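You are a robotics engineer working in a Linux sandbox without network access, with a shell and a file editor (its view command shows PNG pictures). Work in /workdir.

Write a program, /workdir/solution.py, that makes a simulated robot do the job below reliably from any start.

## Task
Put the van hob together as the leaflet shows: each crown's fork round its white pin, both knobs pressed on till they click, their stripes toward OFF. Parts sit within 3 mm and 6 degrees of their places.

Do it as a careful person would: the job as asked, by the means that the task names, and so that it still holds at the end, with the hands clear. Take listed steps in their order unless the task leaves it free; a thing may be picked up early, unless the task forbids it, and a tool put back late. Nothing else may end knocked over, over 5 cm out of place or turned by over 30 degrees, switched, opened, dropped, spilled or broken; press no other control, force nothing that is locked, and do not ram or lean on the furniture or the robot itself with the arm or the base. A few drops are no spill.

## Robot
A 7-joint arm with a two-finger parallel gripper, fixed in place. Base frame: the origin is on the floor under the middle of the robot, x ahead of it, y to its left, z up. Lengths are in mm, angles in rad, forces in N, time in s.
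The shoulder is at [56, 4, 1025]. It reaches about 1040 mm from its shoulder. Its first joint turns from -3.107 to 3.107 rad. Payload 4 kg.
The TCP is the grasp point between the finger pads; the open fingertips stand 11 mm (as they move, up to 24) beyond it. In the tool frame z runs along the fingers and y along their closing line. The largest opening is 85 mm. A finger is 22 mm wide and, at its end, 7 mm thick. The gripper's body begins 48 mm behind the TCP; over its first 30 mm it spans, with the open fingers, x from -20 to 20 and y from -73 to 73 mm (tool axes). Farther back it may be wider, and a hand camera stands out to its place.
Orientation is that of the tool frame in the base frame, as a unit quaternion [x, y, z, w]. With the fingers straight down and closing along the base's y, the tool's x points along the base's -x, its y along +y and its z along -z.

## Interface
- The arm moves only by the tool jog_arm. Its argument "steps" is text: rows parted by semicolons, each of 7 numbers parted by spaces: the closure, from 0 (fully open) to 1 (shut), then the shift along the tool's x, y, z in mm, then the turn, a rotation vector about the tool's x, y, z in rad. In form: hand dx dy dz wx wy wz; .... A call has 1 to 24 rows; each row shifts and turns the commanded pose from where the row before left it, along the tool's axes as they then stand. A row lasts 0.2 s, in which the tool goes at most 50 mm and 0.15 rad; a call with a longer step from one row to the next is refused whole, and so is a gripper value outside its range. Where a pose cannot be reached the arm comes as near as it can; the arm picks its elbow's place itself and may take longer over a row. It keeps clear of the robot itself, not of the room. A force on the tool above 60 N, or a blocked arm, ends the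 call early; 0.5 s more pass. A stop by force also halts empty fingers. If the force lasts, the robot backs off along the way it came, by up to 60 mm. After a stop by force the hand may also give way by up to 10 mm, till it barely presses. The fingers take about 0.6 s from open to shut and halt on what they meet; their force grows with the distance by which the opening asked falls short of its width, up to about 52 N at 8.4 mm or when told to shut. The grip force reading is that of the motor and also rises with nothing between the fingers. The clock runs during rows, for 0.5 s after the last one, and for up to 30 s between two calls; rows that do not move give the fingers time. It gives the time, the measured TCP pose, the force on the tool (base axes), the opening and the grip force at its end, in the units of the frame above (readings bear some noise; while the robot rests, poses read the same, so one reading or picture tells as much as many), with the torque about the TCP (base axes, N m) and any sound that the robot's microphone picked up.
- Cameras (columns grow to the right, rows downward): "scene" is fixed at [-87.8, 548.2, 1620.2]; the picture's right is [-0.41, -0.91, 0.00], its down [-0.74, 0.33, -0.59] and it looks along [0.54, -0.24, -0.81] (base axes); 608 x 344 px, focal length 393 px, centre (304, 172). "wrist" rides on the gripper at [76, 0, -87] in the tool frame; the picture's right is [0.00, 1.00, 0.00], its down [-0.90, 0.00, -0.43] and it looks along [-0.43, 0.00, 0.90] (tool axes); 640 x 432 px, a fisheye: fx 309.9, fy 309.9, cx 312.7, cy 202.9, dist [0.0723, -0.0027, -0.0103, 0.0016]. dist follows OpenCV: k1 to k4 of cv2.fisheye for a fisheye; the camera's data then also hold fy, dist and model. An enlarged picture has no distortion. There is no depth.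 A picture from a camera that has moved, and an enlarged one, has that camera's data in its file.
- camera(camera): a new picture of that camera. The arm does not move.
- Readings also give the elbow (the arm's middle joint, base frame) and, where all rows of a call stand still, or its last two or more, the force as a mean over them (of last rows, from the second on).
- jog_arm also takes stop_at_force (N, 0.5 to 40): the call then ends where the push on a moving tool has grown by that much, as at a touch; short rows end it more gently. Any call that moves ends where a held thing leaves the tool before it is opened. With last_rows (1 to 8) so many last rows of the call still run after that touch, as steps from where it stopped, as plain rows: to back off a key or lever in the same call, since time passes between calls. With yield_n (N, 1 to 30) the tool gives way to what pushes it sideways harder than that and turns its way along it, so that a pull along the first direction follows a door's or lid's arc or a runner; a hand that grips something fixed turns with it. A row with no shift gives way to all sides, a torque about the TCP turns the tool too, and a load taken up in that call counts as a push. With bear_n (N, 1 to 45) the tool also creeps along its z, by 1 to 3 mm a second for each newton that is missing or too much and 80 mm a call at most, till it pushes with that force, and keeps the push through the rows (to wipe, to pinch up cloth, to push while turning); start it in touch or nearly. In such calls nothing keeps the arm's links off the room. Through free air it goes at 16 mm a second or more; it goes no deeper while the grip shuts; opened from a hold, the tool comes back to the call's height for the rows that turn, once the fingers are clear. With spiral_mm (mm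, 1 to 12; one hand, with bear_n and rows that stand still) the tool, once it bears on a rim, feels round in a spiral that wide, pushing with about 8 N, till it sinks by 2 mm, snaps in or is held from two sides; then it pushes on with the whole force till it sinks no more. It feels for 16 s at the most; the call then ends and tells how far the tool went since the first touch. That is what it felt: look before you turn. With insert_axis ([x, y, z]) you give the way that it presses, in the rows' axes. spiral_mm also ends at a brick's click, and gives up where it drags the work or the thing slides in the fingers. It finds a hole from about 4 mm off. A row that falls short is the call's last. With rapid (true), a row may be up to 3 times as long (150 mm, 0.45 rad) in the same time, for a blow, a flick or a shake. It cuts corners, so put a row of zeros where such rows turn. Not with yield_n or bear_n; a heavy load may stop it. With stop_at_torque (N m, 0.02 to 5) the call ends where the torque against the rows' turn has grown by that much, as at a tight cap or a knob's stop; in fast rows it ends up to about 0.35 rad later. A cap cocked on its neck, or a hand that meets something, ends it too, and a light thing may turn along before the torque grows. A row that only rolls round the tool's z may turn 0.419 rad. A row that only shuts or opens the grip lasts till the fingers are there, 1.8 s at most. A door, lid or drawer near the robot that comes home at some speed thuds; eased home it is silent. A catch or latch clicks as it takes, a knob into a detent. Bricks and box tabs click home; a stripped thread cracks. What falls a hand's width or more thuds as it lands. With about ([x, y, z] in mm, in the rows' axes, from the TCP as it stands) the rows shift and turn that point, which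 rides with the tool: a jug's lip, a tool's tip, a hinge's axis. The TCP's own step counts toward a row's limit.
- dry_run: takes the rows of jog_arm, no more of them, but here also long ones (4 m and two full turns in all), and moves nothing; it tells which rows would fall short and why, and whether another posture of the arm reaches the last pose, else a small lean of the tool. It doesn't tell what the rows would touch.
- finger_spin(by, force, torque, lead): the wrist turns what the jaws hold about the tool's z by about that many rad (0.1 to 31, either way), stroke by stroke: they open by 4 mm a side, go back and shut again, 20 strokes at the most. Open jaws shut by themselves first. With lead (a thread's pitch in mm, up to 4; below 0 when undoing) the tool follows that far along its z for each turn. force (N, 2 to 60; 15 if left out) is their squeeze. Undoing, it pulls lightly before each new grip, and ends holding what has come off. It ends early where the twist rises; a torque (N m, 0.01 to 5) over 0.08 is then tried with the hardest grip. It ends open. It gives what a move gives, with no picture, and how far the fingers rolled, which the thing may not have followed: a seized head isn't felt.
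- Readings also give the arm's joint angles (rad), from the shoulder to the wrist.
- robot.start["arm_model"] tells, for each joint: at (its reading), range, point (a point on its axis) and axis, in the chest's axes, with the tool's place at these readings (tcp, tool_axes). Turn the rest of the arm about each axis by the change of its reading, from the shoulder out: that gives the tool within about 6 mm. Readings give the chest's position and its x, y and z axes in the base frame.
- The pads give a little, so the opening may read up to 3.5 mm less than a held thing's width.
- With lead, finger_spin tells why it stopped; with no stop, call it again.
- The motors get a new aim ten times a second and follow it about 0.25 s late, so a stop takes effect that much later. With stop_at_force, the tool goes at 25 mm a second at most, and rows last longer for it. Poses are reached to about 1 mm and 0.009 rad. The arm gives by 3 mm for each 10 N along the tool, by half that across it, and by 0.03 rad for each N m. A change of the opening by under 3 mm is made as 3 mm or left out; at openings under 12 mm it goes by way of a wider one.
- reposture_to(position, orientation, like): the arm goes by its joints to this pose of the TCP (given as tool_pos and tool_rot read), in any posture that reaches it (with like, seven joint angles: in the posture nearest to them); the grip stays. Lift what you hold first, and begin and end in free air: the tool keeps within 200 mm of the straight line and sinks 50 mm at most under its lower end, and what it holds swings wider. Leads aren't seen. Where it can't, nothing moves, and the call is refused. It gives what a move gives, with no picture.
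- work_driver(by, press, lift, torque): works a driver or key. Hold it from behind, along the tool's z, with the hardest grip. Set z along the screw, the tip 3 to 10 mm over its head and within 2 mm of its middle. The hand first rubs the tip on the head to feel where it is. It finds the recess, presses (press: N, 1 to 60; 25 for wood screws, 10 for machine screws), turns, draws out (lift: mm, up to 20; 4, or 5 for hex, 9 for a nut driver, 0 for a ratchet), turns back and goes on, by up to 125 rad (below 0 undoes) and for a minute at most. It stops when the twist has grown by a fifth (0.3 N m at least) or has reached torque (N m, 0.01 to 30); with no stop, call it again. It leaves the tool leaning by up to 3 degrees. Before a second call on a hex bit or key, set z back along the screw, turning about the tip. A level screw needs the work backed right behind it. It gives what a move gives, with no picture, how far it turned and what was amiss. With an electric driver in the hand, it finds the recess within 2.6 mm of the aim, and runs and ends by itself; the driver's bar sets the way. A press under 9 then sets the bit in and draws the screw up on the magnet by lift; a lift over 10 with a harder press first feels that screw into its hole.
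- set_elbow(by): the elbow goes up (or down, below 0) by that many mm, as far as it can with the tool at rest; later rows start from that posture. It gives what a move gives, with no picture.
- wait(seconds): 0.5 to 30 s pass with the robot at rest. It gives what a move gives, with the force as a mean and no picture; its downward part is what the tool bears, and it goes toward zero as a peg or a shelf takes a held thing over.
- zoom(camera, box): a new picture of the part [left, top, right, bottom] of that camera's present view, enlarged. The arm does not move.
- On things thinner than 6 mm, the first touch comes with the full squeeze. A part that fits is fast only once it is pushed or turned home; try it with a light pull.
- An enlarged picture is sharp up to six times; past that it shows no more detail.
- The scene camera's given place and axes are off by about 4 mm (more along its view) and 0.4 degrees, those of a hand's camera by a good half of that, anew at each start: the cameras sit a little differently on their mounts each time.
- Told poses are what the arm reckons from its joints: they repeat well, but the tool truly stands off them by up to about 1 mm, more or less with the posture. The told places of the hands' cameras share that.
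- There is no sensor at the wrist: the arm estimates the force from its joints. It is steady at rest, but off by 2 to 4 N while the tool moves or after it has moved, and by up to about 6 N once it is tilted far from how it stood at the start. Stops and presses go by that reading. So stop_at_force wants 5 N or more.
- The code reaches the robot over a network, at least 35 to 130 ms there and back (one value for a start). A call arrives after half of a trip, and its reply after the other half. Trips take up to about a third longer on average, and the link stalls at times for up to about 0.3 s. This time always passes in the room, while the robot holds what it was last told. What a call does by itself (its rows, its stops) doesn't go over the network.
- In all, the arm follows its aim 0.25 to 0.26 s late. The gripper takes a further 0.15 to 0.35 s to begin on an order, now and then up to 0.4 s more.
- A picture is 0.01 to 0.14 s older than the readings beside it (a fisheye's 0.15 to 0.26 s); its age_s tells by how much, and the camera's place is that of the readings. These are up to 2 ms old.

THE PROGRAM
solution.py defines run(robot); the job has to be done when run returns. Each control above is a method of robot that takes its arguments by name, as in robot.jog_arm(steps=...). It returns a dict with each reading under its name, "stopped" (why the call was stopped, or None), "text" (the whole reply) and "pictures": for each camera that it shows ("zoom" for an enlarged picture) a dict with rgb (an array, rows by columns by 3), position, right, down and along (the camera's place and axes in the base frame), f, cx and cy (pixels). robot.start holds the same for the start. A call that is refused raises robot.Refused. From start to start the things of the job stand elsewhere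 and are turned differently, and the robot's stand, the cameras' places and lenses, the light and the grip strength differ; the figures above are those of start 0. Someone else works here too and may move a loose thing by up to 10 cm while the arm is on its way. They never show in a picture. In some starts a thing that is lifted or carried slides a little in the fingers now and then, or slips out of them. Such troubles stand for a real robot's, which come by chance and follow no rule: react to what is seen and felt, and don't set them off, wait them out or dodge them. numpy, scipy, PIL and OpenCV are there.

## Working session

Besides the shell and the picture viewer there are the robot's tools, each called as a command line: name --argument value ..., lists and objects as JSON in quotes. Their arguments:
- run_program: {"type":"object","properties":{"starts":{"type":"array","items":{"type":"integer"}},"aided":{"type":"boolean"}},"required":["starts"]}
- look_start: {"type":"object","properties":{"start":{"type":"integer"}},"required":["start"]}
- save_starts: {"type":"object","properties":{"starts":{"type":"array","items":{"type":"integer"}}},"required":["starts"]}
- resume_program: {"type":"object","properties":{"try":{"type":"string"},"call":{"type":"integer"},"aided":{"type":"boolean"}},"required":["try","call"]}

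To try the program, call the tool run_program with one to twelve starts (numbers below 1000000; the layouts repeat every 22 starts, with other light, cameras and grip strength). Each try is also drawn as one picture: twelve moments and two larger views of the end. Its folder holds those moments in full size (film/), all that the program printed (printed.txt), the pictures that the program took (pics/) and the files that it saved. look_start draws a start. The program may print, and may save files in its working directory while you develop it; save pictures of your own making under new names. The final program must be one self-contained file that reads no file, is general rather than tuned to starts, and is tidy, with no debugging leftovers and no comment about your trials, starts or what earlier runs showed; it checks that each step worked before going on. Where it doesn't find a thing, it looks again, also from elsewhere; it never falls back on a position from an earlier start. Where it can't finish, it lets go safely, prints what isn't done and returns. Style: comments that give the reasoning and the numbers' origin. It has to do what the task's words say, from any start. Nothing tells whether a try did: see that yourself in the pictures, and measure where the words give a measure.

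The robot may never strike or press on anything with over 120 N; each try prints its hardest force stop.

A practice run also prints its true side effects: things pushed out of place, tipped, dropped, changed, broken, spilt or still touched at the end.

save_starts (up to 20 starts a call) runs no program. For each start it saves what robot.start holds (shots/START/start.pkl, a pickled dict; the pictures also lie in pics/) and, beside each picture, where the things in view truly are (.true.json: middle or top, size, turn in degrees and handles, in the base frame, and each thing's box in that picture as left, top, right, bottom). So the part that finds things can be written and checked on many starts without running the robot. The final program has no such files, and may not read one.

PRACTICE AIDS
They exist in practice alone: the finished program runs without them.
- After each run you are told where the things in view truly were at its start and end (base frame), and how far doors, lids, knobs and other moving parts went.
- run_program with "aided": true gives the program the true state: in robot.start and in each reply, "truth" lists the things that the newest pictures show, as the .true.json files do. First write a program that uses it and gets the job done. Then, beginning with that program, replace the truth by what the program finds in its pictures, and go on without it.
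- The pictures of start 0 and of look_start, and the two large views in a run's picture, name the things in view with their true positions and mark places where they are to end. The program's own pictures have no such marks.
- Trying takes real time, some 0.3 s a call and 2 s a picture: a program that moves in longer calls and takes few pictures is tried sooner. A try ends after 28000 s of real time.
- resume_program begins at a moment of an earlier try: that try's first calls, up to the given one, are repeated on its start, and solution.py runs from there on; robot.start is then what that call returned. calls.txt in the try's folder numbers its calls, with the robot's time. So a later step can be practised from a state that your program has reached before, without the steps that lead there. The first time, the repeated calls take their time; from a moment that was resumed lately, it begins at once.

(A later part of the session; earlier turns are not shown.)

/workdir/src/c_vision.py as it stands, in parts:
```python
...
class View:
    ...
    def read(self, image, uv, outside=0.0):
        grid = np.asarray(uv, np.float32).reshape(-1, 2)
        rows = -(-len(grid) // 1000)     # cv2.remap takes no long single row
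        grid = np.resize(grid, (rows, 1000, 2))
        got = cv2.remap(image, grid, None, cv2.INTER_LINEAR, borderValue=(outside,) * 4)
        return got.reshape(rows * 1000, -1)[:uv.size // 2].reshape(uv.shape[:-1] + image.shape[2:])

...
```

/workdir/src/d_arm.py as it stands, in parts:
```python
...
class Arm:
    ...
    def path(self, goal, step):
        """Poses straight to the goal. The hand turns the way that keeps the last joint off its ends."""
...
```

```bash
cd /workdir && cat dev/env.py dev/mess.py dev/mbuild.sh dev/build.sh dev/shim.py dev/show.py dev/t14.py dev/collect.py dev/resume.py
```

```text
import pickle, json, glob, sys, os
from PIL import Image
for f in sorted(glob.glob('/workdir/src/*.py'))+['/workdir/dev/dbg.py']: exec(compile(open(f).read(), f, 'exec'))
def load(run,n):
    f=glob.glob(f'runs/{run}/pics/{n:03d}_*.png')[-1]; d=json.load(open(f[:-4]+'.json')); d['rgb']=np.array(Image.open(f).convert('RGB')); return d
def views(run):
    """Views of a logged run, in order."""
    L = pickle.load(open(f'/workdir/runs/{run}/log.pkl','rb'))
    fs = sorted(f for f in glob.glob(f'/workdir/runs/{run}/pics/*.png') if not os.path.basename(f).startswith('000_'))
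    assert len(fs) >= len(L), (len(fs), len(L))
    for f, l in zip(fs, L): l['file'] = f
    return L
def mk(l, mount=None):
    d = dict(l['pic']); d['rgb'] = np.array(Image.open(l['file']).convert('RGB'))
    v = View(d, l['mount'] if mount is None else mount); v.hide([carry(l['T'], s) for s in hand_solids(l['gap'])]); return v
NAMES={'large burner crown':LARGE_CROWN,'small burner crown':SMALL_CROWN,'large burner lid':LARGE_LID,'small burner lid':SMALL_LID,'hob knob':KNOB,'pan support':SUPPORT}
def true_pose(t):
    k=NAMES[t['name']]; x,y,_=t['centre']; z=t['foot_top_z'][0]
    if 'crown' in t['name']: return flat(x,y,z,t['yaw']-90)@pose((-5.5,0,0))
    return flat(x,y,z,t['yaw']+(90 if k is KNOB else 45))
class Fake:
    def __init__(s,i): s.start=pickle.load(open(f'/workdir/shots/{i}/start.pkl','rb'))
def hob_of(run):
    line=next(l for l in open('/workdir/runs/%s/dev.txt'%run) if 'learn_hob' in l)
    n=[float(x) for x in re.findall(r'-?\d+\.?\d*', line.split('learn_hob')[1])]; return flat(*n[:4])
def bench_of(run):
    L=views(run); b=Bench(hob_of(run))
    for l in [l for l in L[:12] if l['tag']=='survey' or l['up']=='survey'][:4]:
        v=mk(l); b.scan(v, v.on_plane(np.array([312.,150]), b.table), 270)
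    return b
KN={k.name:k for k in KINDS}
def cases():
    out=[]
    for r in sorted(glob.glob('/workdir/runs/*/cases.pkl')):
        run=r.split('/')[-2]; L=views(run)
        for c in pickle.load(open(r,'rb')):
            c.update(run=run,L=L,K=KN[c['kind']]); out.append(c)
    return out

# ======== DEV MESS: puts parts into awkward poses on purpose, to exercise the recovery
_M = {}
_src = open('/workdir/src/g_bench.py').read()
_src = _src[_src.index('def way_to_table'):].replace('def way_to_table', 'def _way_to_flip').replace('range(-70, 71, 10)', "(_M['lean'], -_M['lean'])")
exec(_src)
_real_convey = Job.convey
def _convey(self, kind, goal):
    mode, rng, arm = _M.get('mode'), _M['rng'], self.arm
    if _sys._getframe(1).f_code.co_name != 'put' or mode in (None, 'flip'): return _real_convey(self, kind, goal)
    _M['mode'] = None
    if mode == 'seat':
        a, r = rng.uniform(0, 7), rng.uniform(4, 30)
        _real_convey(self, kind, pose((r * np.cos(a), r * np.sin(a), 0)) @ goal)
    else:
        route = []; keep = arm.follow
        def grab(path, **o):
            if 'stop_at_force' in o: route.extend(path); raise KeyError
            return keep(path, **o)
        arm.follow = grab
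        try: _real_convey(self, kind, goal)
        except KeyError: pass
        del arm.follow
        n = int(len(route) * rng.uniform(0.15, 0.95)) + 1
        arm.follow(route[:n])
        if mode == 'high':
            arm.line(lifted(arm.pose, 45)); arm.line(arm.pose @ turn('y', rng.uniform(-30, 30)) @ turn('x', rng.uniform(-25, 25)))
    _p(_t(), '#### MESS', mode, kind.name, 'dropped at', (arm.pose @ self.held)[:3, 3])
    arm.open_to(arm.gap + 14)
    raise Trouble('mess')
Job.convey = _convey
_real_way = way_to_seat
def way_to_seat(arm, bench, kind, part, seat, shunned):
    return None if _M.get('mode') == 'flip' else _real_way(arm, bench, kind, part, seat, shunned)
_real_table = way_to_table
def way_to_table(arm, bench, kind, part, shunned):
    if _M.get('mode') == 'flip':
        _M['mode'] = None; _M['lean'] = _M['rng'].choice([90, 110] if kind is KNOB else [90, 110, 110] if kind.period else [110])
        _p(_t(), '#### MESS flip', kind.name, _M['lean'])
        return _way_to_flip(arm, bench, kind, part, shunned)
    return _real_table(arm, bench, kind, part, shunned)
_real_fit_part = Job.fit_part
def _fit_part(self, kind, seat):
    if 'rng' not in _M: _M['rng'] = np.random.default_rng(int(self.arm.robot.start['pictures']['wrist']['rgb'].sum()) + SEED)
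    _M['mode'] = _M['rng'].choice([m for m in MODES if m != 'flip' or kind is not SUPPORT] or [None])
    try: return _real_fit_part(self, kind, seat)
    except Trouble as e:
        _p(_t(), '#### GAVE UP', kind.name, e); raise
Job.fit_part = _fit_part
#!/bin/sh
cd /workdir; (cat src/*.py dev/shim.py; echo "SEED=$1; MODES=$2"; cat dev/mess.py) > solution.py; python3 -m py_compile solution.py
#!/bin/sh
cd /workdir; cat src/*.py dev/shim.py > solution.py; python3 -m py_compile solution.py


# ======== DEV SHIM
import pickle as _pk, time as _tm, sys as _sys
np.set_printoptions(suppress=True, precision=2, linewidth=200)
_LOG = []
_old_view = Eye._view
def _view(self, picture):
    v = _old_view(self, picture)
    f = _sys._getframe(2)
    _LOG.append(dict(tag=f.f_code.co_name, up=f.f_back.f_code.co_name, T=self.arm.pose, gap=self.arm.gap, mount=self.mount, t=self.arm.reply['time_s'],
                     pic={k: x for k, x in picture.items() if k != 'rgb'}, truth=self.arm.reply.get('truth'), kind=getattr(f.f_locals.get('kind'), 'name', None)))
    v.index = len(_LOG) - 1
    _pk.dump(_LOG, open('log.pkl', 'wb'))
    return v
Eye._view = _view
_F = open('dev.txt', 'w', buffering=1)
def _p(*a): print(*a, file=_F)
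_J = {}
def _t(): return '%6.1f' % _J['job'].arm.reply['time_s'] if 'job' in _J else ''
_old_call = Arm.call
def _call(self, control, **kw):
    try: st = _old_call(self, control, **kw)
    except Exception as e:
        _p(_t(), 'EXC', control, repr(e)[:300]); raise
    r = self.reply
    extra = [l for l in r['text'].split('\n') if l and not l.startswith(('time_s','tool_','force','mean force','moment','finger_','joint','elbow','chest'))]
    if (st or extra or control == 'set_elbow'): _p(_t(), '   call', control, (st or '').split(';')[0].replace('the force on the tool changed by as much as was asked', 'touch'), '|', ' / '.join(x for x in extra if not x.startswith('stopped'))[:200], 'F', r['force'], 'gap', r['finger_gap'], 'at', r['tool_pos'])
    return st
Arm.call = _call
def _wrap(cls, name, show):
    old = getattr(cls, name) if cls else globals()[name]
    def f(*a, **k):
        try: r = old(*a, **k)
        except Trouble as e:
            _p(_t(), 'TROUBLE in', name, e); raise
        s = show(r, *a, **k)
        if s is not None: _p(_t(), name, s)
        return r
    if cls: setattr(cls, name, f)
    else: globals()[name] = f
def _ps(T): return '(%.1f %.1f %.1f y%.1f l%.1f)' % (*T[:3, 3], yaw_of(T), lean_of(T))
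_fits = []
_old_fit = Fit.__init__
def _fit(self, view, shape, T, *a, **k):
    _old_fit(self, view, shape, T, *a, **k); self.start = T; self.view_index = getattr(view, 'index', -1); _fits.append(self); del _fits[:-12]
    if self.view_index >= 0: _LOG[self.view_index].setdefault('fits', []).append((next((k.name for k in KINDS if k.shape is shape), 'hob'), T, self.pose, self.match))
Fit.__init__ = _fit
def _fs(f): return 'v%d m%.2f n%d d%s' % (f.view_index, f.match, len(f.points), offset(f.start, f.pose))
_old_init = Job.__init__
def _init(self, robot): _old_init(self, robot); _J['job'] = self
Job.__init__ = _init
_wrap(Job, 'learn_hob', lambda r, s: '%s mount %s' % (_ps(s.bench.hob), offset(np.eye(4), s.eye.mount)))
_wrap(Job, 'survey', lambda r, s, rows: ' '.join('%s:%.2f(%d,%d)' % (k.name, sc, *p[:2]) for sc, k, p in s.bench.things()))
_wrap(None, 'rest_fit', lambda r, v, k, p, fl: '%s v%d at (%d,%d,%d) %s -> %s' % (k.name, v.index, *p, _J.pop('tl', ''), None if r is None else _ps(r)))
_wrap(None, 'fallen_sightings', lambda r, v, k, f, m: 'v%d round %s: %s cpu %.0f' % (v.index, m.round(), ' '.join('(%d,%d)' % tuple(p[:2]) for p in r[:7]), _tm.process_time()))
_wrap(Job, 'look_at', lambda r, s, p, *a, **k: None if r else 'FAILED %s' % p)
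_wrap(Job, 'convey', lambda r, s, *a: 'at %s' % s.arm.pose[:3, 3])
_wrap(Job, 'set_down', lambda r, s, k, p: _ps(p))
_wrap(None, 'turned', lambda r, v, k, f, *a, **kw: _J.update(ts=r[1], td=offset(f.pose, r[0].pose)[5], tl=(_J.get('tl', '') if _sys._getframe(2).f_code.co_name == 'rest_fit' else '') + ('[m%.2f t%.2f l%.0f]' % (r[0].match, r[1], lean_of(r[0].pose)) if _sys._getframe(2).f_code.co_name == 'rest_fit' else '')))
_wrap(None, 'way_to_table', lambda r, a, b, k, *x: 'cost %.1f take tilt %.0f cam %.2f end %s tilt %.0f cpu %.0f' % (r[0].cost, 180 - lean_of(r[1] @ r[0].take), (r[1] @ r[0].take)[2, 0], _ps(r[2]), 180 - lean_of(r[2] @ r[0].hold), _tm.process_time()))
_wrap(None, 'way_to_seat', lambda r, a, b, k, *x: 'None' if r is None else 'heading %.0f tilt %.0f twist %.0f width %.0f j7 %.1f' % (yaw_of(r[0].hold), np.degrees(np.arcsin(r[0].hold[2, 0])), np.linalg.norm(offset(r[0].take, r[0].hold)[3:]), r[0].width, a.joints(r[1] @ r[0].take)[6]))
_wrap(Job, 'take', lambda r, s, k, p, g: 'm%.2f d%s gap %.1f grip %.0f' % (_LOG[-2]['fits'][0][3], offset(*_LOG[-2]['fits'][0][1:3]), s.arm.gap, s.arm.reply['finger_force']))
_old_see = Job.see_held
def _see(self, kind):
    h = self.held; n = len(_LOG); f = _old_see(self, kind); _p(_t(), 'see_held v%d m%.2f n%d' % (f.view_index, f.match, len(f.points)), 'moved', offset(h, self.held), 'turn %.2f %.1f' % (_J['ts'], _J['td']), 'fits', len(_LOG[-1].get('fits', []))); return f
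Job.see_held = _see
_wrap(Job, 'see_seat', lambda r, s, k, seat: _fs(_fits[-1]))
_wrap(Job, 'lower', lambda r, s, k, seat: 'height %.1f at %s F %s' % (r, offset(seat, s.arm.pose @ s.held), s.arm.reply['force']))
_wrap(Job, 'press', lambda r, s, *a: '%s F %s' % (r, s.arm.reply['force']))
_wrap(Job, 'sits', lambda r, s, k, seat: '%s v%d m%.2f turn %.2f %s' % (r, _fits[-1].view_index, _fits[-1].match, _J['ts'], offset(seat, _fits[-1].pose)))
_wrap(Job, 'fit_part', lambda r, s, k, seat: '=== done %s cpu %.0f' % (k.name, _tm.process_time()))
_wrap(Job, 'back_off', lambda r, s, *a: 'done at %s' % s.arm.pose[:3, 3])
_print = print
def print(*a, **k):
    if 'file' not in k: _print(_t(), 'PRINT', *a, file=_F)
    _print(*a, **k)
_old_run = run
def run(robot):
    try: _old_run(robot)
    finally: _pk.dump(_LOG, open('log.pkl', 'wb'))
exec(open('/workdir/dev/env.py').read())
# usage: show.py size cols run:idx,idx run:idx
size=int(sys.argv[1]); cols=int(sys.argv[2]); ims=[]
SH={k.name:k.shape for k in KINDS}; SH['hob']=HOB
for a in sys.argv[3:]:
    run,idx=a.split(':'); L=views(run)
    for i in idx.split(','):
        raw=i.endswith('r'); i=int(i.rstrip('r')); l=L[i]; v=mk(l); items=[]; txt=''
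        if l.get('fits') and not raw:
            n,T0,T,m=max(l['fits'][-4:],key=lambda f:f[3]); f=Fit(v,SH[n],T,(.01,)*6,reach=0.1); items=[f]; txt='%s %.2f'%(n,m)
        ims.append(label(overlay(v,items,not raw),'%s v%d %s %s'%(run[4:],i,l['up'],txt)))
sheet(ims,'/workdir/pics/m.png',cols,size)
exec(open('/workdir/dev/env.py').read())
import time
C=cases(); sel=[int(x) for x in sys.argv[1:]] or range(len(C)); ims=[]; bad=0
for n in sel:
    c=C[n]; k=c['K']; v=mk(c['L'][c['zoom']]); t=time.time(); T=rest_fit(v,k,c['place'],Bench(c['hob']).floor); dt=time.time()-t; tr=c['truth']
    if T is None: s='NONE'; ok=False; ims.append(label(cv2.resize(overlay(v,[]),(640,640)),'%d none'%n,24))
    else:
        m=carry(T,(5.5 if 'crown' in k.name and tr['tilt']!=90 else 0,0,k.height/2)); e=m-tr['centre']; f=Fit(v,k.shape,T,(.01,)*6,reach=0.1)
        ok=np.linalg.norm(e[:2])<3.5 and abs(e[2])<4 and abs(lean_of(T)-tr['tilt'])<7; s='m%.2f err %s lean %.0f'%(f.match,e.round(1),lean_of(T))
        if not ok or len(sys.argv)>1: ims.append(label(cv2.resize(overlay(v,[f]),(640,640)),'%d %s'%(n,s),24))
    bad+=not ok
    print(n,'ok ' if ok else 'BAD',k.name,'tilt',tr['tilt'],s,'%.1fs'%dt,flush=True)
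print('bad',bad)
if ims: sheet(ims,'pics/m.png',5,320)

# ======== DEV COLLECT: drops parts and only takes pictures of them
_TRUE = {'large burner crown':LARGE_CROWN,'small burner crown':SMALL_CROWN,'large burner lid':LARGE_LID,'small burner lid':SMALL_LID,'hob knob':KNOB,'pan support':SUPPORT}
def run(robot):
    job = Job(robot); arm, eye = job.arm, job.eye
    rng = _M['rng'] = np.random.default_rng(int(robot.start['pictures']['wrist']['rgb'].sum()) + SEED)
    job.learn_hob(); bench = job.bench; job.survey([(-60, 430)]); cases = []; down = set()
    for n, (name, kind, seat) in enumerate(STEPS):
        mode = rng.choice([m for m in MODES if m != 'flip' or kind is not SUPPORT])
        if n < 4 and rng.random() < 0.4 and (n - 2) not in down: mode = None
        if n in (4, 5) and rng.random() < 0.4 and not down: mode = None
        _M['mode'] = mode; job.last = None
        try:
            arm.unwind(arm.bearing(bench.hob[:3, 3])); arm.open_to(85)
            part = job.follow_up(kind)
            if part is None: continue
            way = way_to_seat(arm, bench, kind, part, bench.hob @ seat, [])
            grip, start, end = way or way_to_table(arm, bench, kind, part, [])
            job.take(kind, start, grip)
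            if way is None: job.set_down(kind, end)
            else:
                job.put(kind, inv(bench.hob) @ end); bench.placed.append((kind, seat)); continue
        except Trouble as e:
            had = job.held is not None
            job.back_off(kind)
            if not had: down.add(n); continue
        down.add(n); last = job.last
        arm.unwind(arm.bearing(bench.hob[:3, 3])); arm.open_to(85)
        for aside in 0, rng.choice([40, -40]):
            if not job.look_at(bench.floor(last), 300 + kind.radius, aside): continue
            wide = eye.wide().index; arm.rest()
            ts = [t for t in arm.reply['truth'] if _TRUE.get(t['name']) is kind]
            if not ts: continue
            t = min(ts, key=lambda t: np.linalg.norm(np.array(t['centre'][:2]) - last[:2]))
            place = bench.floor(np.array(t['centre'], float) + np.r_[rng.uniform(-6, 6, 2), 0])
            if not job.look_at(place, 220 + kind.radius, aside): continue
            z = eye.zoom(place + (0, 0, kind.height / 2), kind.radius + 25).index
            cases.append(dict(kind=kind.name, mode=mode, last=last, wide=wide, zoom=z, place=place, truth=t, hob=bench.hob, shoulder=arm.shoulder, placed=[(k.name, s) for k, s in bench.placed]))
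            _pk.dump(cases, open('cases.pkl', 'wb'))
    _pk.dump(_LOG, open('log.pkl', 'wb'))

# ======== DEV RESUME
def restore(robot, run, start, placed):
    class F:
        def __init__(s): s.start = _pk.load(open('/workdir/shots/%d/start.pkl' % start, 'rb'))
    job = Job(F()); job.arm.robot = robot; job.arm.reply = robot.start
    line = next(l for l in open('/workdir/runs/%s/dev.txt' % run) if 'learn_hob' in l)
    n = [float(x) for x in re.findall(r'-?\d+\.?\d*', line.split('learn_hob')[1])]
    job.bench = Bench(flat(*n[:4])); job.eye.mount = nudge(np.array(n[5:11]))
    job.bench.placed = [(k, s) for _, k, s in STEPS[:placed]]
    job.arm.closure = 1 - job.arm.gap / 85
    return job
```

```bash
cd /workdir && cat dev/dbg.py; python3 dev/show.py 400 4 015_start1:14r,23r,31r 015_start14:28r,56r,58r 015_start27:161r,180r,200r; grep -n "MESS\|GAVE\|PRINT\|way_to_table\|=== done" runs/015_start7/dev.txt runs/015_start13/dev.txt runs/015_start17/dev.txt | cut -c6-220
```

```text
np.set_printoptions(suppress=True, precision=2, linewidth=200)
def overlay(view, items, hidden=True):
    im = np.clip(view.rgb,0,255).astype(np.uint8).copy()
    if hidden:
        cs,_ = cv2.findContours(view.hidden, cv2.RETR_LIST, cv2.CHAIN_APPROX_NONE); cv2.drawContours(im, cs, -1, (0,120,255), 1)
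    for it in items:
        if isinstance(it, Fit):
            if not hasattr(it,'tried'): continue
            uv = view.project(carry(it.pose, it.tried)); ok = it.found
        else:
            p,_,_ = edge_points(view, it[0], it[1], 600); uv = view.project(carry(it[1], p)); ok = np.ones(len(uv), bool)
        for u,o in zip(uv,ok):
            cv2.circle(im, tuple(np.round(u*16).astype(int)), 16, (0,255,0) if o else (255,0,0), -1, cv2.LINE_AA, 4)
    return im
def sheet(ims, path, cols=3, size=None):
    if size: ims=[cv2.resize(i,None,fx=size/640,fy=size/640,interpolation=cv2.INTER_AREA) for i in ims]
    h=max(i.shape[0] for i in ims); w=max(i.shape[1] for i in ims)
    W=np.zeros((h*((len(ims)+cols-1)//cols), w*cols,3),np.uint8)
    for k,i in enumerate(ims): W[k//cols*h:k//cols*h+i.shape[0], k%cols*w:k%cols*w+i.shape[1]]=i
    cv2.imwrite(path, W[...,::-1])
def label(im, text, y=14):
    cv2.putText(im, text, (4,y), cv2.FONT_HERSHEY_SIMPLEX, 0.5, (0,0,0), 3); cv2.putText(im, text, (4,y), cv2.FONT_HERSHEY_SIMPLEX, 0.5, (255,255,0), 1); return im
015_start7/dev.txt:7:  89.2 #### MESS path large crown dropped at [648.65 211.64 808.99]
015_start7/dev.txt:8:  90.6 PRINT Trying again: mess.
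015_start7/dev.txt:25: 187.7 fit_part === done large crown cpu 28
015_start7/dev.txt:30: 228.1 #### MESS high small crown dropped at [634.14 153.42 843.36]
015_start7/dev.txt:31: 229.7 PRINT Trying again: mess.
015_start7/dev.txt:44: 302.7 fit_part === done small crown cpu 36
015_start7/dev.txt:49: 346.0 #### MESS high large lid dropped at [591.16 375.98 861.95]
015_start7/dev.txt:50: 347.6 PRINT Trying again: mess.
015_start7/dev.txt:54: 364.6 fit_part === done large lid cpu 38
015_start7/dev.txt:60: 414.2 #### MESS seat small lid dropped at [742.09 259.9  825.79]
015_start7/dev.txt:61: 415.8 PRINT Trying again: mess.
015_start7/dev.txt:66: 434.6 way_to_table cost 1.0 take tilt 44 cam -0.69 end (585.4 114.3 759.9 y90.0 l70.0) tilt 70 cpu 41
015_start7/dev.txt:83: 544.0 fit_part === done small lid cpu 43
015_start7/dev.txt:88: 586.8 #### MESS path pan support dropped at [533.92 460.26 824.71]
015_start7/dev.txt:89: 588.4 PRINT Trying again: mess.
015_start7/dev.txt:101: 668.1 fit_part === done pan support cpu 67
015_start7/dev.txt:107: 720.7 #### MESS seat pan support dropped at [714.52 235.78 801.87]
015_start7/dev.txt:108: 722.2 PRINT Trying again: mess.
015_start7/dev.txt:120: 797.6 fit_part === done pan support cpu 89
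015_start7/dev.txt:122: 810.9 #### MESS flip knob 110
015_start7/dev.txt:131: 878.5 way_to_table cost 0.5 take tilt 41 cam -0.65 end (592.4 116.4 747.4 y180.0 l20.0) tilt 70 cpu 112
015_start7/dev.txt:150:1013.6 fit_part === done knob cpu 128
015_start7/dev.txt:156:1064.6 #### MESS seat knob dropped at [607.1  233.02 812.76]
015_start7/dev.txt:157:1066.2 PRINT Trying again: mess.
015_start7/dev.txt:172:1149.6 fit_part === done knob cpu 149
015_start7/dev.txt:179:1183.3 PRINT The hob is together.
015_start13/dev.txt:8: 103.5 #### MESS seat large crown dropped at [471.49 367.44 812.59]
015_start13/dev.txt:9: 105.0 PRINT Trying again: mess.
015_start13/dev.txt:21: 167.2 fit_part === done large crown cpu 15
015_start13/dev.txt:26: 208.4 #### MESS path small crown dropped at [604.16 224.82 806.25]
015_start13/dev.txt:27: 210.0 PRINT Trying again: mess.
015_start13/dev.txt:39: 268.1 fit_part === done small crown cpu 28
015_start13/dev.txt:41: 281.4 #### MESS flip large lid 110
015_start13/dev.txt:50: 357.3 way_to_table cost 1.0 take tilt 70 cam 0.94 end (169.5 410.9 765.9 y90.0 l70.0) tilt 40 cpu 30
015_start13/dev.txt:67: 480.5 fit_part === done large lid cpu 33
015_start13/dev.txt:73: 523.1 #### MESS seat small lid dropped at [627.59 222.53 826.23]
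015_start13/dev.txt:74: 524.7 PRINT Trying again: mess.
015_start13/dev.txt:86: 574.3 fit_part === done small lid cpu 35
015_start13/dev.txt:91: 615.3 #### MESS high pan support dropped at [374.54 472.69 867.01]
015_start13/dev.txt:92: 616.8 PRINT Trying again: mess.
015_start13/dev.txt:105: 701.3 fit_part === done pan support cpu 61
015_start13/dev.txt:110: 743.2 #### MESS high pan support dropped at [762.36  85.39 846.61]
015_start13/dev.txt:111: 744.8 PRINT Trying again: mess.
015_start13/dev.txt:124: 824.9 fit_part === done pan support cpu 79
015_start13/dev.txt:130: 868.7 #### MESS seat knob dropped at [463.04 250.32 813.11]
015_start13/dev.txt:131: 870.3 PRINT Trying again: mess.
015_start13/dev.txt:146: 947.8 fit_part === done knob cpu 100
015_start13/dev.txt:152: 991.7 #### MESS seat knob dropped at [533.2  185.26 814.04]
015_start13/dev.txt:153: 993.2 PRINT Trying again: mess.
015_start13/dev.txt:168:1076.8 fit_part === done knob cpu 121
015_start13/dev.txt:175:1108.7 PRINT The hob is together.
015_start17/dev.txt:4:  59.6 #### MESS flip large crown 110
015_start17/dev.txt:13: 128.5 way_to_table cost 1.0 take tilt 70 cam 0.94 end (556.5 79.4 768.3 y76.8 l60.0) tilt 50 cpu 15
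015_start17/dev.txt:30: 245.2 fit_part === done large crown cpu 23
015_start17/dev.txt:35: 285.7 #### MESS high small crown dropped at [366.55 402.31 844.97]
015_start17/dev.txt:36: 287.3 PRINT Trying again: mess.
015_start17/dev.txt:52: 378.3 fit_part === done small crown cpu 42
015_start17/dev.txt:54: 392.7 #### MESS flip large lid 110
015_start17/dev.txt:60: 417.1 PRINT Trying again: the arm stopped: stopped in row 16: the held thing left the tool; the commanded pose is now the measured one.
015_start17/dev.txt:73: 484.4 fit_part === done large lid cpu 44
015_start17/dev.txt:79: 532.0 #### MESS seat small lid dropped at [624.78 308.03 825.64]
015_start17/dev.txt:80: 533.6 PRINT Trying again: mess.
015_start17/dev.txt:85: 550.9 way_to_table cost 1.0 take tilt 40 cam -0.64 end (346.5 501.6 760.1 y-0.0 l70.0) tilt 70 cpu 47
015_start17/dev.txt:95: 634.9 PRINT Trying again: the fingers closed to 38.4 mm, which is not the small lid.
015_start17/dev.txt:107: 705.7 fit_part === done small lid cpu 49
015_start17/dev.txt:112: 750.0 #### MESS path pan support dropped at [666.45 261.15 815.24]
015_start17/dev.txt:113: 751.4 PRINT Trying again: mess.
015_start17/dev.txt:126: 835.7 fit_part === done pan support cpu 75
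015_start17/dev.txt:132: 877.5 #### MESS high pan support dropped at [333.48 601.11 798.77]
015_start17/dev.txt:133: 879.1 PRINT Trying again: mess.
015_start17/dev.txt:145: 975.6 fit_part === done pan support cpu 101
015_start17/dev.txt:151:1016.4 #### MESS high knob dropped at [408.35 286.22 843.52]
015_start17/dev.txt:152:1018.4 PRINT Trying again: mess.
015_start17/dev.txt:169:1114.5 fit_part === done knob cpu 118
015_start17/dev.txt:175:1161.0 #### MESS seat knob dropped at [512.99 251.33 813.07]
015_start17/dev.txt:176:1162.6 PRINT Trying again: mess.
015_start17/dev.txt:192:1244.1 fit_part === done knob cpu 138
015_start17/dev.txt:199:1274.0 PRINT The hob is together.
```

View /workdir/pics/m.png

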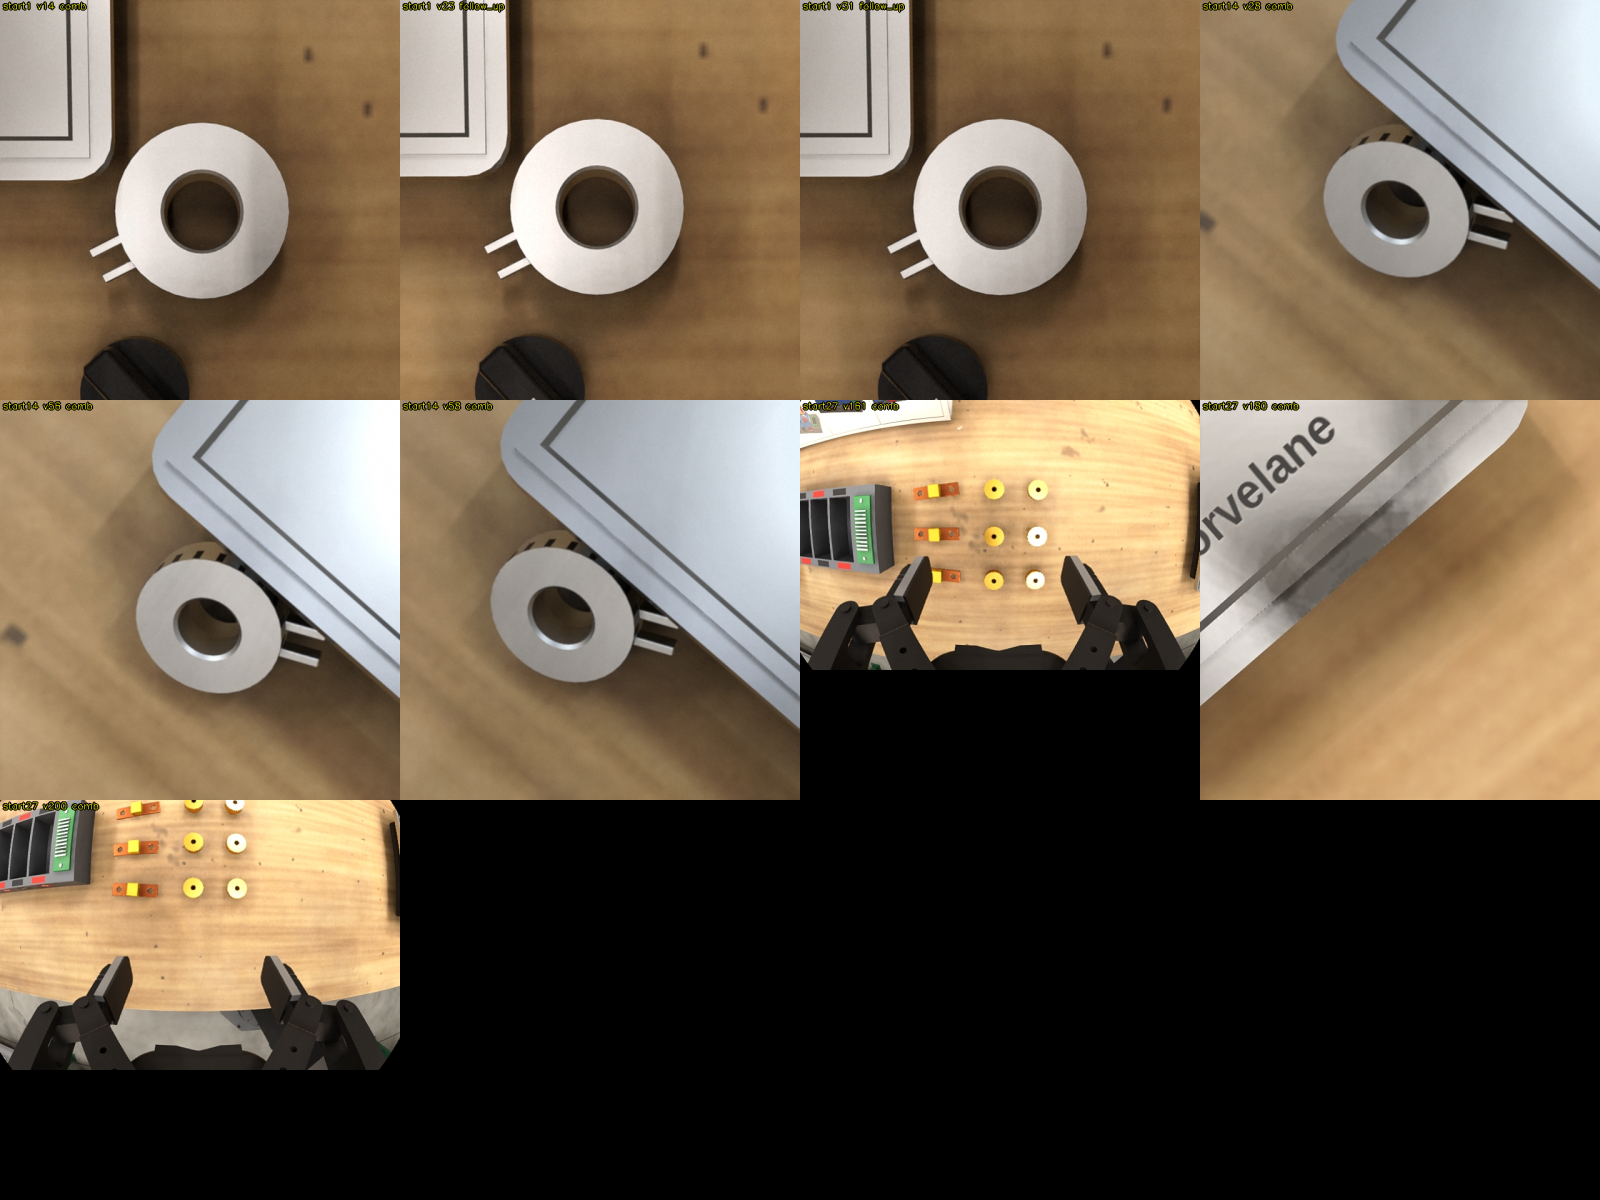

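```bash
cd /workdir && grep -n "knob" runs/015_start27/dev.txt | cut -c1-200 | head -60; sed -n 1,30p runs/015_start1/dev.txt | cut -c1-220
```

```text
2:  51.0 survey small lid:0.69(553,12) large lid:0.62(425,125) pan support:0.62(803,68) knob:0.58(479,77) knob:0.58(617,-28) large crown:0.57(685,-87) small crown:0.56(357,413) pan support:0.48(423,60
123: 821.0 rest_fit knob v78 at (481,76,740) [m0.94 t0.88 l0] -> (480.8 76.5 741.6 y53.8 l0.2)
127: 846.7 #### MESS high knob dropped at [448.53 223.42 854.3 ]
131: 879.6 rest_fit knob v82 at (480,191,782) [m0.15 t0.11 l0][m0.86 t0.87 l125] -> (477.2 196.5 804.7 y19.6 l124.8)
148: 930.8 rest_fit knob v84 at (480,186,782) [m0.15 t0.07 l0][m0.79 t0.85 l125] -> (477.2 196.3 804.8 y20.5 l124.6)
157:1006.9 rest_fit knob v88 at (489,86,740) [m0.95 t0.87 l0] -> (490.8 87.0 741.2 y149.9 l0.1)
169:1061.6 fit_part === done knob cpu 142
170:1075.8 rest_fit knob v95 at (617,-28,740) [m0.96 t0.88 l1] -> (616.2 -29.0 741.5 y64.2 l0.5)
174:1097.8 #### MESS path knob dropped at [596.17  59.67 794.63]
178:1133.2 rest_fit knob v99 at (680,-68,740) [m0.12 t0.13 l0][m0.40 t0.62 l85] -> None
179:1141.5 rest_fit knob v100 at (604,163,782) [m0.15 t0.43 l0][m0.33 t0.14 l99] -> None
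180:1149.3 rest_fit knob v101 at (448,-12,740) [m0.07 t0.02 l0][m0.25 t0.72 l131] -> None
181:1157.0 rest_fit knob v102 at (448,175,740) [m0.05 t0.04 l0][m0.30 t0.85 l136] -> None
182:1164.7 rest_fit knob v103 at (564,63,740) [m0.07 t0.19 l0][m0.23 t0.46 l40] -> None
183:1172.3 rest_fit knob v104 at (632,167,782) [m0.10 t0.03 l0][m0.35 t0.21 l91] -> None
184:1179.7 rest_fit knob v105 at (480,147,740) [m0.05 t0.03 l0][m0.24 t0.41 l36] -> None
185:1187.0 rest_fit knob v106 at (564,207,782) [m0.15 t0.44 l0][m0.36 t0.16 l99] -> None
186:1231.7 survey knob:0.46(689,-72) knob:0.32(212,664)
187:1240.4 rest_fit knob v116 at (685,-68,740) [m0.14 t0.14 l0][m0.85 t0.89 l90] -> (692.9 -67.3 759.1 y105.2 l89.8)
190:1259.5 TROUBLE in take the fingers met something on the way down to the knob
191:1259.5 PRINT Trying again: the fingers met something on the way down to the knob.
194:1298.6 rest_fit knob v119 at (680,-70,740) [m0.13 t0.21 l0][m0.21 t0.22 l129] -> None
195:1306.2 rest_fit knob v120 at (532,-98,740) [m0.07 t0.02 l0][m0.23 t0.66 l126] -> None
196:1314.7 rest_fit knob v121 at (612,65,740) [m0.07 t0.19 l0][m0.17 t0.77 l123] -> None
197:1323.1 rest_fit knob v122 at (588,-162,740) [m0.06 t0.10 l0][m0.29 t0.76 l129] -> None
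198:1331.5 rest_fit knob v123 at (548,77,740) [m0.05 t0.13 l0][m0.29 t0.39 l51] -> None
199:1379.0 survey knob:0.45(689,-72) knob:0.33(212,664)
213:1460.3 survey knob:0.45(696,-70) knob:0.33(706,443)
214:1470.3 rest_fit knob v143 at (685,-68,740) [m0.13 t0.20 l0][m0.84 t0.79 l91] -> (693.4 -67.2 759.3 y88.3 l90.9)
217:1488.5 TROUBLE in take the fingers met something on the way down to the knob
218:1488.5 PRINT Trying again: the fingers met something on the way down to the knob.
221:1527.7 rest_fit knob v146 at (548,78,740) [m0.06 t0.03 l0][m0.28 t0.06 l88] -> None
222:1535.4 rest_fit knob v147 at (680,-69,740) [m0.10 t0.20 l0][m0.46 t0.75 l95] -> None
223:1542.5 rest_fit knob v148 at (620,74,740) [m0.03 t0.12 l0][m0.14 t0.11 l87] -> None
224:1550.4 rest_fit knob v149 at (532,-97,740) [m0.04 t0.01 l0][m0.25 t0.62 l134] -> None
225:1557.8 rest_fit knob v150 at (636,-197,740) [m0.08 t0.04 l0][m0.23 t0.70 l126] -> None
226:1588.7 survey knob:0.45(689,-72) knob:0.33(212,664)
227:1597.2 rest_fit knob v158 at (685,-68,740) [m0.13 t0.19 l0][m0.83 t0.87 l90] -> (693.1 -67.3 759.1 y104.6 l89.8)
229:1616.3 TROUBLE in take the fingers met something on the way down to the knob
230:1616.3 PRINT Trying again: the fingers met something on the way down to the knob.
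233:1654.5 rest_fit knob v161 at (680,-69,740) [m0.10 t0.13 l0][m0.42 t0.69 l86] -> None
234:1661.8 rest_fit knob v162 at (624,74,740) [m0.06 t0.03 l0][m0.18 t0.29 l106] -> None
235:1669.4 rest_fit knob v163 at (540,-105,740) [m0.05 t0.16 l0][m0.28 t0.70 l128] -> None
236:1676.9 rest_fit knob v164 at (548,78,740) [m0.04 t0.03 l0][m0.23 t0.42 l36] -> None
237:1732.0 survey knob:0.46(689,-72) knob:0.30(221,664)
238:1740.3 rest_fit knob v174 at (685,-68,740) [m0.15 t0.16 l0][m0.86 t0.87 l90] -> (693.0 -67.3 759.1 y105.2 l89.8)
240:1758.5 TROUBLE in take the fingers met something on the way down to the knob
241:1758.5 PRINT Trying again: the fingers met something on the way down to the knob.
244:1798.1 rest_fit knob v177 at (680,-69,740) [m0.10 t0.12 l0][m0.86 t0.64 l90] -> (692.9 -67.4 759.1 y103.9 l89.9)
247:1816.4 TROUBLE in take the fingers met something on the way down to the knob
248:1816.4 PRINT Trying again: the fingers met something on the way down to the knob.
251:1856.0 rest_fit knob v180 at (680,-70,740) [m0.14 t0.20 l0][m0.20 t0.17 l128] -> None
252:1864.2 rest_fit knob v181 at (532,-98,740) [m0.08 t0.02 l0][m0.24 t0.65 l127] -> None
253:1872.4 rest_fit knob v182 at (612,65,740) [m0.07 t0.20 l0][m0.24 t0.83 l124] -> None
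254:1881.2 rest_fit knob v183 at (588,-162,740) [m0.05 t0.08 l0][m0.26 t0.79 l126] -> None
255:1889.3 rest_fit knob v184 at (548,77,740) [m0.06 t0.13 l0][m0.29 t0.38 l46] -> None
256:1929.7 survey knob:0.44(689,-72) knob:0.33(212,664)
257:1939.2 rest_fit knob v193 at (685,-68,740) [m0.13 t0.16 l0][m0.86 t0.88 l90] -> (692.9 -67.3 759.1 y105.1 l89.8)
260:1958.0 TROUBLE in take the fingers met something on the way down to the knob
261:1958.0 PRINT Trying again: the fingers met something on the way down to the knob.
  28.8 learn_hob (587.1 318.1 783.4 y-45.1 l0.0) mount [ 2.14 -0.49  0.06 -0.2  -0.13  0.24]
  52.5 survey small lid:0.69(782,-5) large lid:0.67(455,606) pan support:0.65(337,488) knob:0.63(581,40) large crown:0.57(675,-39) pan support:0.57(894,140) knob:0.56(494,164) small crown:0.52(334,282) knob:0.34(248,699)
  59.8 rest_fit large crown v10 at (675,-39,741) [m0.98 t0.82 l0] -> (676.1 -39.8 742.1 y145.1 l0.0)
  59.8 way_to_seat heading -165 tilt 5 twist 0 width 52 j7 -0.3
  78.2 see_held v12 m0.86 n259 moved [-0.3   0.27 -0.59  0.3   0.47  0.5 ] turn 0.42 0.0 fits 2
  78.2 take m0.87 d[ 0.05 -0.09 -0.75  0.1  -0.11  0.2 ] gap 52.0 grip 28
  83.4 #### MESS path large crown dropped at [634.63  75.02 795.  ]
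  85.0 PRINT Trying again: mess.
  88.1 back_off done at [633.4  74.9 876.6]
  99.7 fallen_sightings v13 round [635.  75. 741.]: (638,66) (774,-9) (506,166) (490,22) (510,154) (746,194) (594,38) cpu 12
 111.4 rest_fit large crown v14 at (638,66,741) [m0.97 t0.80 l0][m0.95 t0.81 l0] -> None
 117.7 rest_fit large crown v15 at (490,22,741) [m0.06 t0.09 l0][m0.23 t0.02 l84] -> None
 124.5 rest_fit large crown v16 at (746,194,741) [m0.07 t0.08 l0][m0.08 t0.15 l14] -> None
 130.4 rest_fit large crown v17 at (662,110,741) [m0.10 t0.22 l0][m0.11 t0.32 l22] -> None
 136.7 rest_fit large crown v18 at (774,-9,741) [m0.09 t0.03 l0][m0.20 t0.03 l26] -> None
 143.2 rest_fit large crown v19 at (506,166,741) [m0.08 t0.05 l0][m0.12 t0.05 l10] -> None
 148.1 rest_fit large crown v20 at (510,154,741) [m0.08 t0.02 l0][m0.22 t0.17 l89] -> None
 153.7 rest_fit large crown v21 at (594,38,741) [m0.10 t0.12 l0][m0.20 t0.14 l40] -> None
 160.0 rest_fit large crown v23 at (638,64,741) [m0.94 t0.82 l0][m0.95 t0.82 l0] -> None
 169.0 rest_fit large crown v25 at (455,606,741) [m0.72 t0.02 l0][m0.72 t0.02 l0] -> None
 187.9 survey small lid:0.69(782,-5) large lid:0.68(453,604) pan support:0.66(337,488) knob:0.59(581,40) large crown:0.58(638,65) pan support:0.56(894,140) knob:0.55(494,164) small crown:0.50(334,282) knob:0.35(248,699) 
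 194.6 rest_fit large crown v31 at (638,65,741) [m0.97 t0.82 l0][m0.97 t0.81 l0] -> None
 204.0 rest_fit large crown v33 at (453,604,741) [m0.71 t0.02 l0][m0.72 t0.02 l12] -> None
 244.7 survey large lid:0.70(455,606) small lid:0.65(782,-5) pan support:0.60(894,140) small crown:0.59(334,282) large crown:0.56(638,65) knob:0.53(494,164) knob:0.51(581,40) pan support:0.49(337,488) knob:0.35(598,624) 
 252.2 rest_fit large crown v43 at (638,65,741) [m0.96 t0.82 l0][m0.96 t0.82 l0] -> None
 261.9 rest_fit large crown v45 at (455,606,741) [m0.72 t0.02 l0][m0.73 t0.02 l11] -> None
 269.8 fallen_sightings v46 round [467. 198. 741.]: (334,282) (358,154) (574,50) (338,174) (522,174) (494,202) (490,162) cpu 61
 280.0 rest_fit large crown v47 at (358,154,741) [m0.10 t0.22 l0][m0.06 t0.01 l80] -> None
 285.2 rest_fit large crown v48 at (338,174,741) [m0.12 t0.24 l0][m0.23 t0.07 l82] -> None
 291.2 rest_fit large crown v49 at (522,174,741) [m0.07 t0.14 l0][m0.15 t0.18 l98] -> None
```

```bash
cd /workdir && sed -n 18,45p runs/015_start14/dev.txt | cut -c1-220; sed -n 80,107p runs/015_start17/dev.txt | cut -c1-220
```

```text
 147.7 see_seat v18 m0.97 n169 d[ 0.34 -0.12  0.02 -0.02 -0.01 -0.03]
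 153.9    call jog_arm stopped in row 14: touch |  F [-0.8, 0.7, 0.8] gap 51.9 at [523.0, 381.6, 813.2]
 155.0 lower height -0.1 at [-0.15  0.15 -0.1  -0.31  0.06  0.13] F [-0.9, 0.5, 0.5]
 159.0 sits True v19 m0.61 turn 0.57 [ 0.04  0.37  0.06 -0.11 -0.18  0.12]
 159.0 fit_part === done large crown cpu 15
 172.2 rest_fit small crown v21 at (350,291,740) [m0.97 t0.84 l0] -> (349.3 291.4 741.0 y-23.9 l0.0)
 172.2 way_to_seat heading -165 tilt 0 twist 0 width 41 j7 2.2
 189.2 TROUBLE in take the fingers closed to 34.4 mm, which is not the small crown
 189.2 PRINT Trying again: the fingers closed to 34.4 mm, which is not the small crown.
 192.3 back_off done at [348.7 290.9 822.8]
 206.4 fallen_sightings v23 round [349. 291. 740.]: (309,363) (345,419) (269,223) (209,439) (257,251) (401,323) (321,355) cpu 22
 215.3 rest_fit small crown v24 at (309,363,740) [m0.96 t0.83 l0] -> (308.9 363.7 741.1 y-19.0 l0.3)
 215.3 way_to_seat heading 165 tilt 5 twist 0 width 41 j7 1.8
 233.2 see_held v26 m0.88 n263 moved [-0.25  0.32 -0.53  0.26 -0.31 -0.2 ] turn 0.61 -0.0 fits 2
 233.2 take m0.92 d[-0.29  0.16 -0.61  0.04 -0.16 -0.  ] gap 40.5 grip 29
 239.9 #### MESS high small crown dropped at [382.26 328.08 840.82]
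 241.4 PRINT Trying again: mess.
 244.4 back_off done at [380.2 341.2 921.9]
 256.6 fallen_sightings v27 round [382. 329. 740.]: (346,420) (262,200) (374,316) (298,212) (266,244) (518,376) (474,228) cpu 30
 266.5 rest_fit small crown v28 at (374,316,740) [m0.20 t0.44 l0][m0.26 t0.37 l1] -> None
 272.0 rest_fit small crown v29 at (298,212,740) [m0.11 t0.08 l0][m0.13 t0.06 l17] -> None
 278.1 rest_fit small crown v30 at (266,244,740) [m0.11 t0.19 l0][m0.24 t0.07 l93] -> None
 283.4 rest_fit small crown v31 at (474,228,740) [m0.05 t0.14 l0][m0.07 t0.23 l18] -> None
 288.9 rest_fit small crown v32 at (406,296,740) [m0.10 t0.40 l0][m0.13 t0.16 l91] -> None
 294.0 rest_fit small crown v33 at (414,284,740) [m0.10 t0.28 l0][m0.13 t0.30 l14] -> None
 300.2 rest_fit small crown v34 at (234,428,740) [m0.03 t0.04 l0][m0.15 t0.05 l40] -> None
 305.6 rest_fit small crown v35 at (346,420,740) [m0.10 t0.02 l0][m0.20 t0.02 l27] -> None
 314.0 rest_fit small crown v37 at (692,-22,740) [m0.70 t0.01 l0][m0.69 t0.01 l8] -> None
 533.6 PRINT Trying again: mess.
 536.6 back_off done at [620.8 305.7 902.7]
 547.8 fallen_sightings v53 round [625. 308. 783.]: (612,356) (484,432) (604,280) (772,428) (760,248) cpu 45
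 550.9 rest_fit small lid v54 at (612,356,783) [m0.53 t1.00 l0][m0.99 t1.00 l180] -> (612.3 357.9 797.3 y173.0 l180.0)
 550.9 way_to_seat None
 550.9 way_to_table cost 1.0 take tilt 40 cam -0.64 end (346.5 501.6 760.1 y-0.0 l70.0) tilt 70 cpu 47
 572.5 see_held v56 m0.89 n266 moved [ 0.35 -0.32  0.31 -0.31  0.48 -0.  ] turn 1.00 0.0 fits 1
 572.5 take m0.71 d[-0.02 -0.13  0.32 -0.   -0.32 -0.  ] gap 43.6 grip 29
 592.5 convey at [331.7 502.7 776.3]
 594.9    call jog_arm stopped in row 8: touch |  F [-1.8, -1.8, 5.3] gap 43.2 at [332.7, 502.3, 760.9]
 597.9 set_down (346.5 501.6 760.1 y-0.0 l70.0)
 616.4 fallen_sightings v57 round [347. 502. 741.]: (322,501) (382,613) (322,641) (490,421) cpu 47
 619.3 rest_fit small lid v58 at (322,501,741) [m0.97 t1.00 l0] -> (323.4 503.5 741.5 y-0.0 l0.0)
 619.3 way_to_seat heading 0 tilt 15 twist 0 width 44 j7 -1.3
 634.9 TROUBLE in take the fingers closed to 38.4 mm, which is not the small lid
 634.9 PRINT Trying again: the fingers closed to 38.4 mm, which is not the small lid.
 637.7 back_off done at [317.2 501.8 817.7]
 651.3 fallen_sightings v60 round [323. 504. 741.]: (255,439) (383,615) (323,639) (415,647) (363,447) (351,435) cpu 48
 654.5 rest_fit small lid v61 at (255,439,741) [m1.00 t1.00 l0] -> (255.7 440.2 741.7 y-0.0 l0.0)
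 654.5 way_to_seat heading 0 tilt 15 twist 0 width 44 j7 -1.8
 670.8 see_held v63 m0.86 n257 moved [-0.3   0.1  -0.3   0.37 -0.24 -0.  ] turn 1.00 0.0 fits 1
 670.8 take m0.68 d[-0.19  0.32 -0.52  0.    0.03  0.  ] gap 43.6 grip 32
 692.2 convey at [610.  286.3 852.9]
 693.3 see_held v64 m0.89 n266 moved [ 0.53  0.31 -0.09 -0.21 -0.16 -0.  ] turn 1.00 0.0 fits 1
 694.6 see_seat v65 m1.00 n180 d[-0.56  0.29 -0.18  0.01 -0.03 -0.07]
 701.3 lower height 0.0 at [ 0.81  0.06  0.02 -0.02 -0.19  0.12] F [-0.6, -0.9, 7.4]
 705.7 sits True v66 m0.48 turn 1.00 [ 0.7   0.31 -0.46 -0.15 -3.58  0.  ]
 705.7 fit_part === done small lid cpu 49
```

```bash
cd /workdir && python3 - <<'E'
import re
s=open('dev/env.py').read()
s=s.replace("""fs = sorted(f for f in glob.glob(f'/workdir/runs/{run}/pics/*.png') if not os.path.basename(f).startswith('000_'))""","""fs = sorted((f for f in glob.glob(f'/workdir/runs/{run}/pics/*.png') if not os.path.basename(f).startswith('000_')), key=lambda f: int(os.path.basename(f).split('_')[0]))""")
open('dev/env.py','w').write(s)
E
python3 dev/show.py 400 4 015_start27:99,116,119,147,161,177,180,117r
```

```text
(no output)
```

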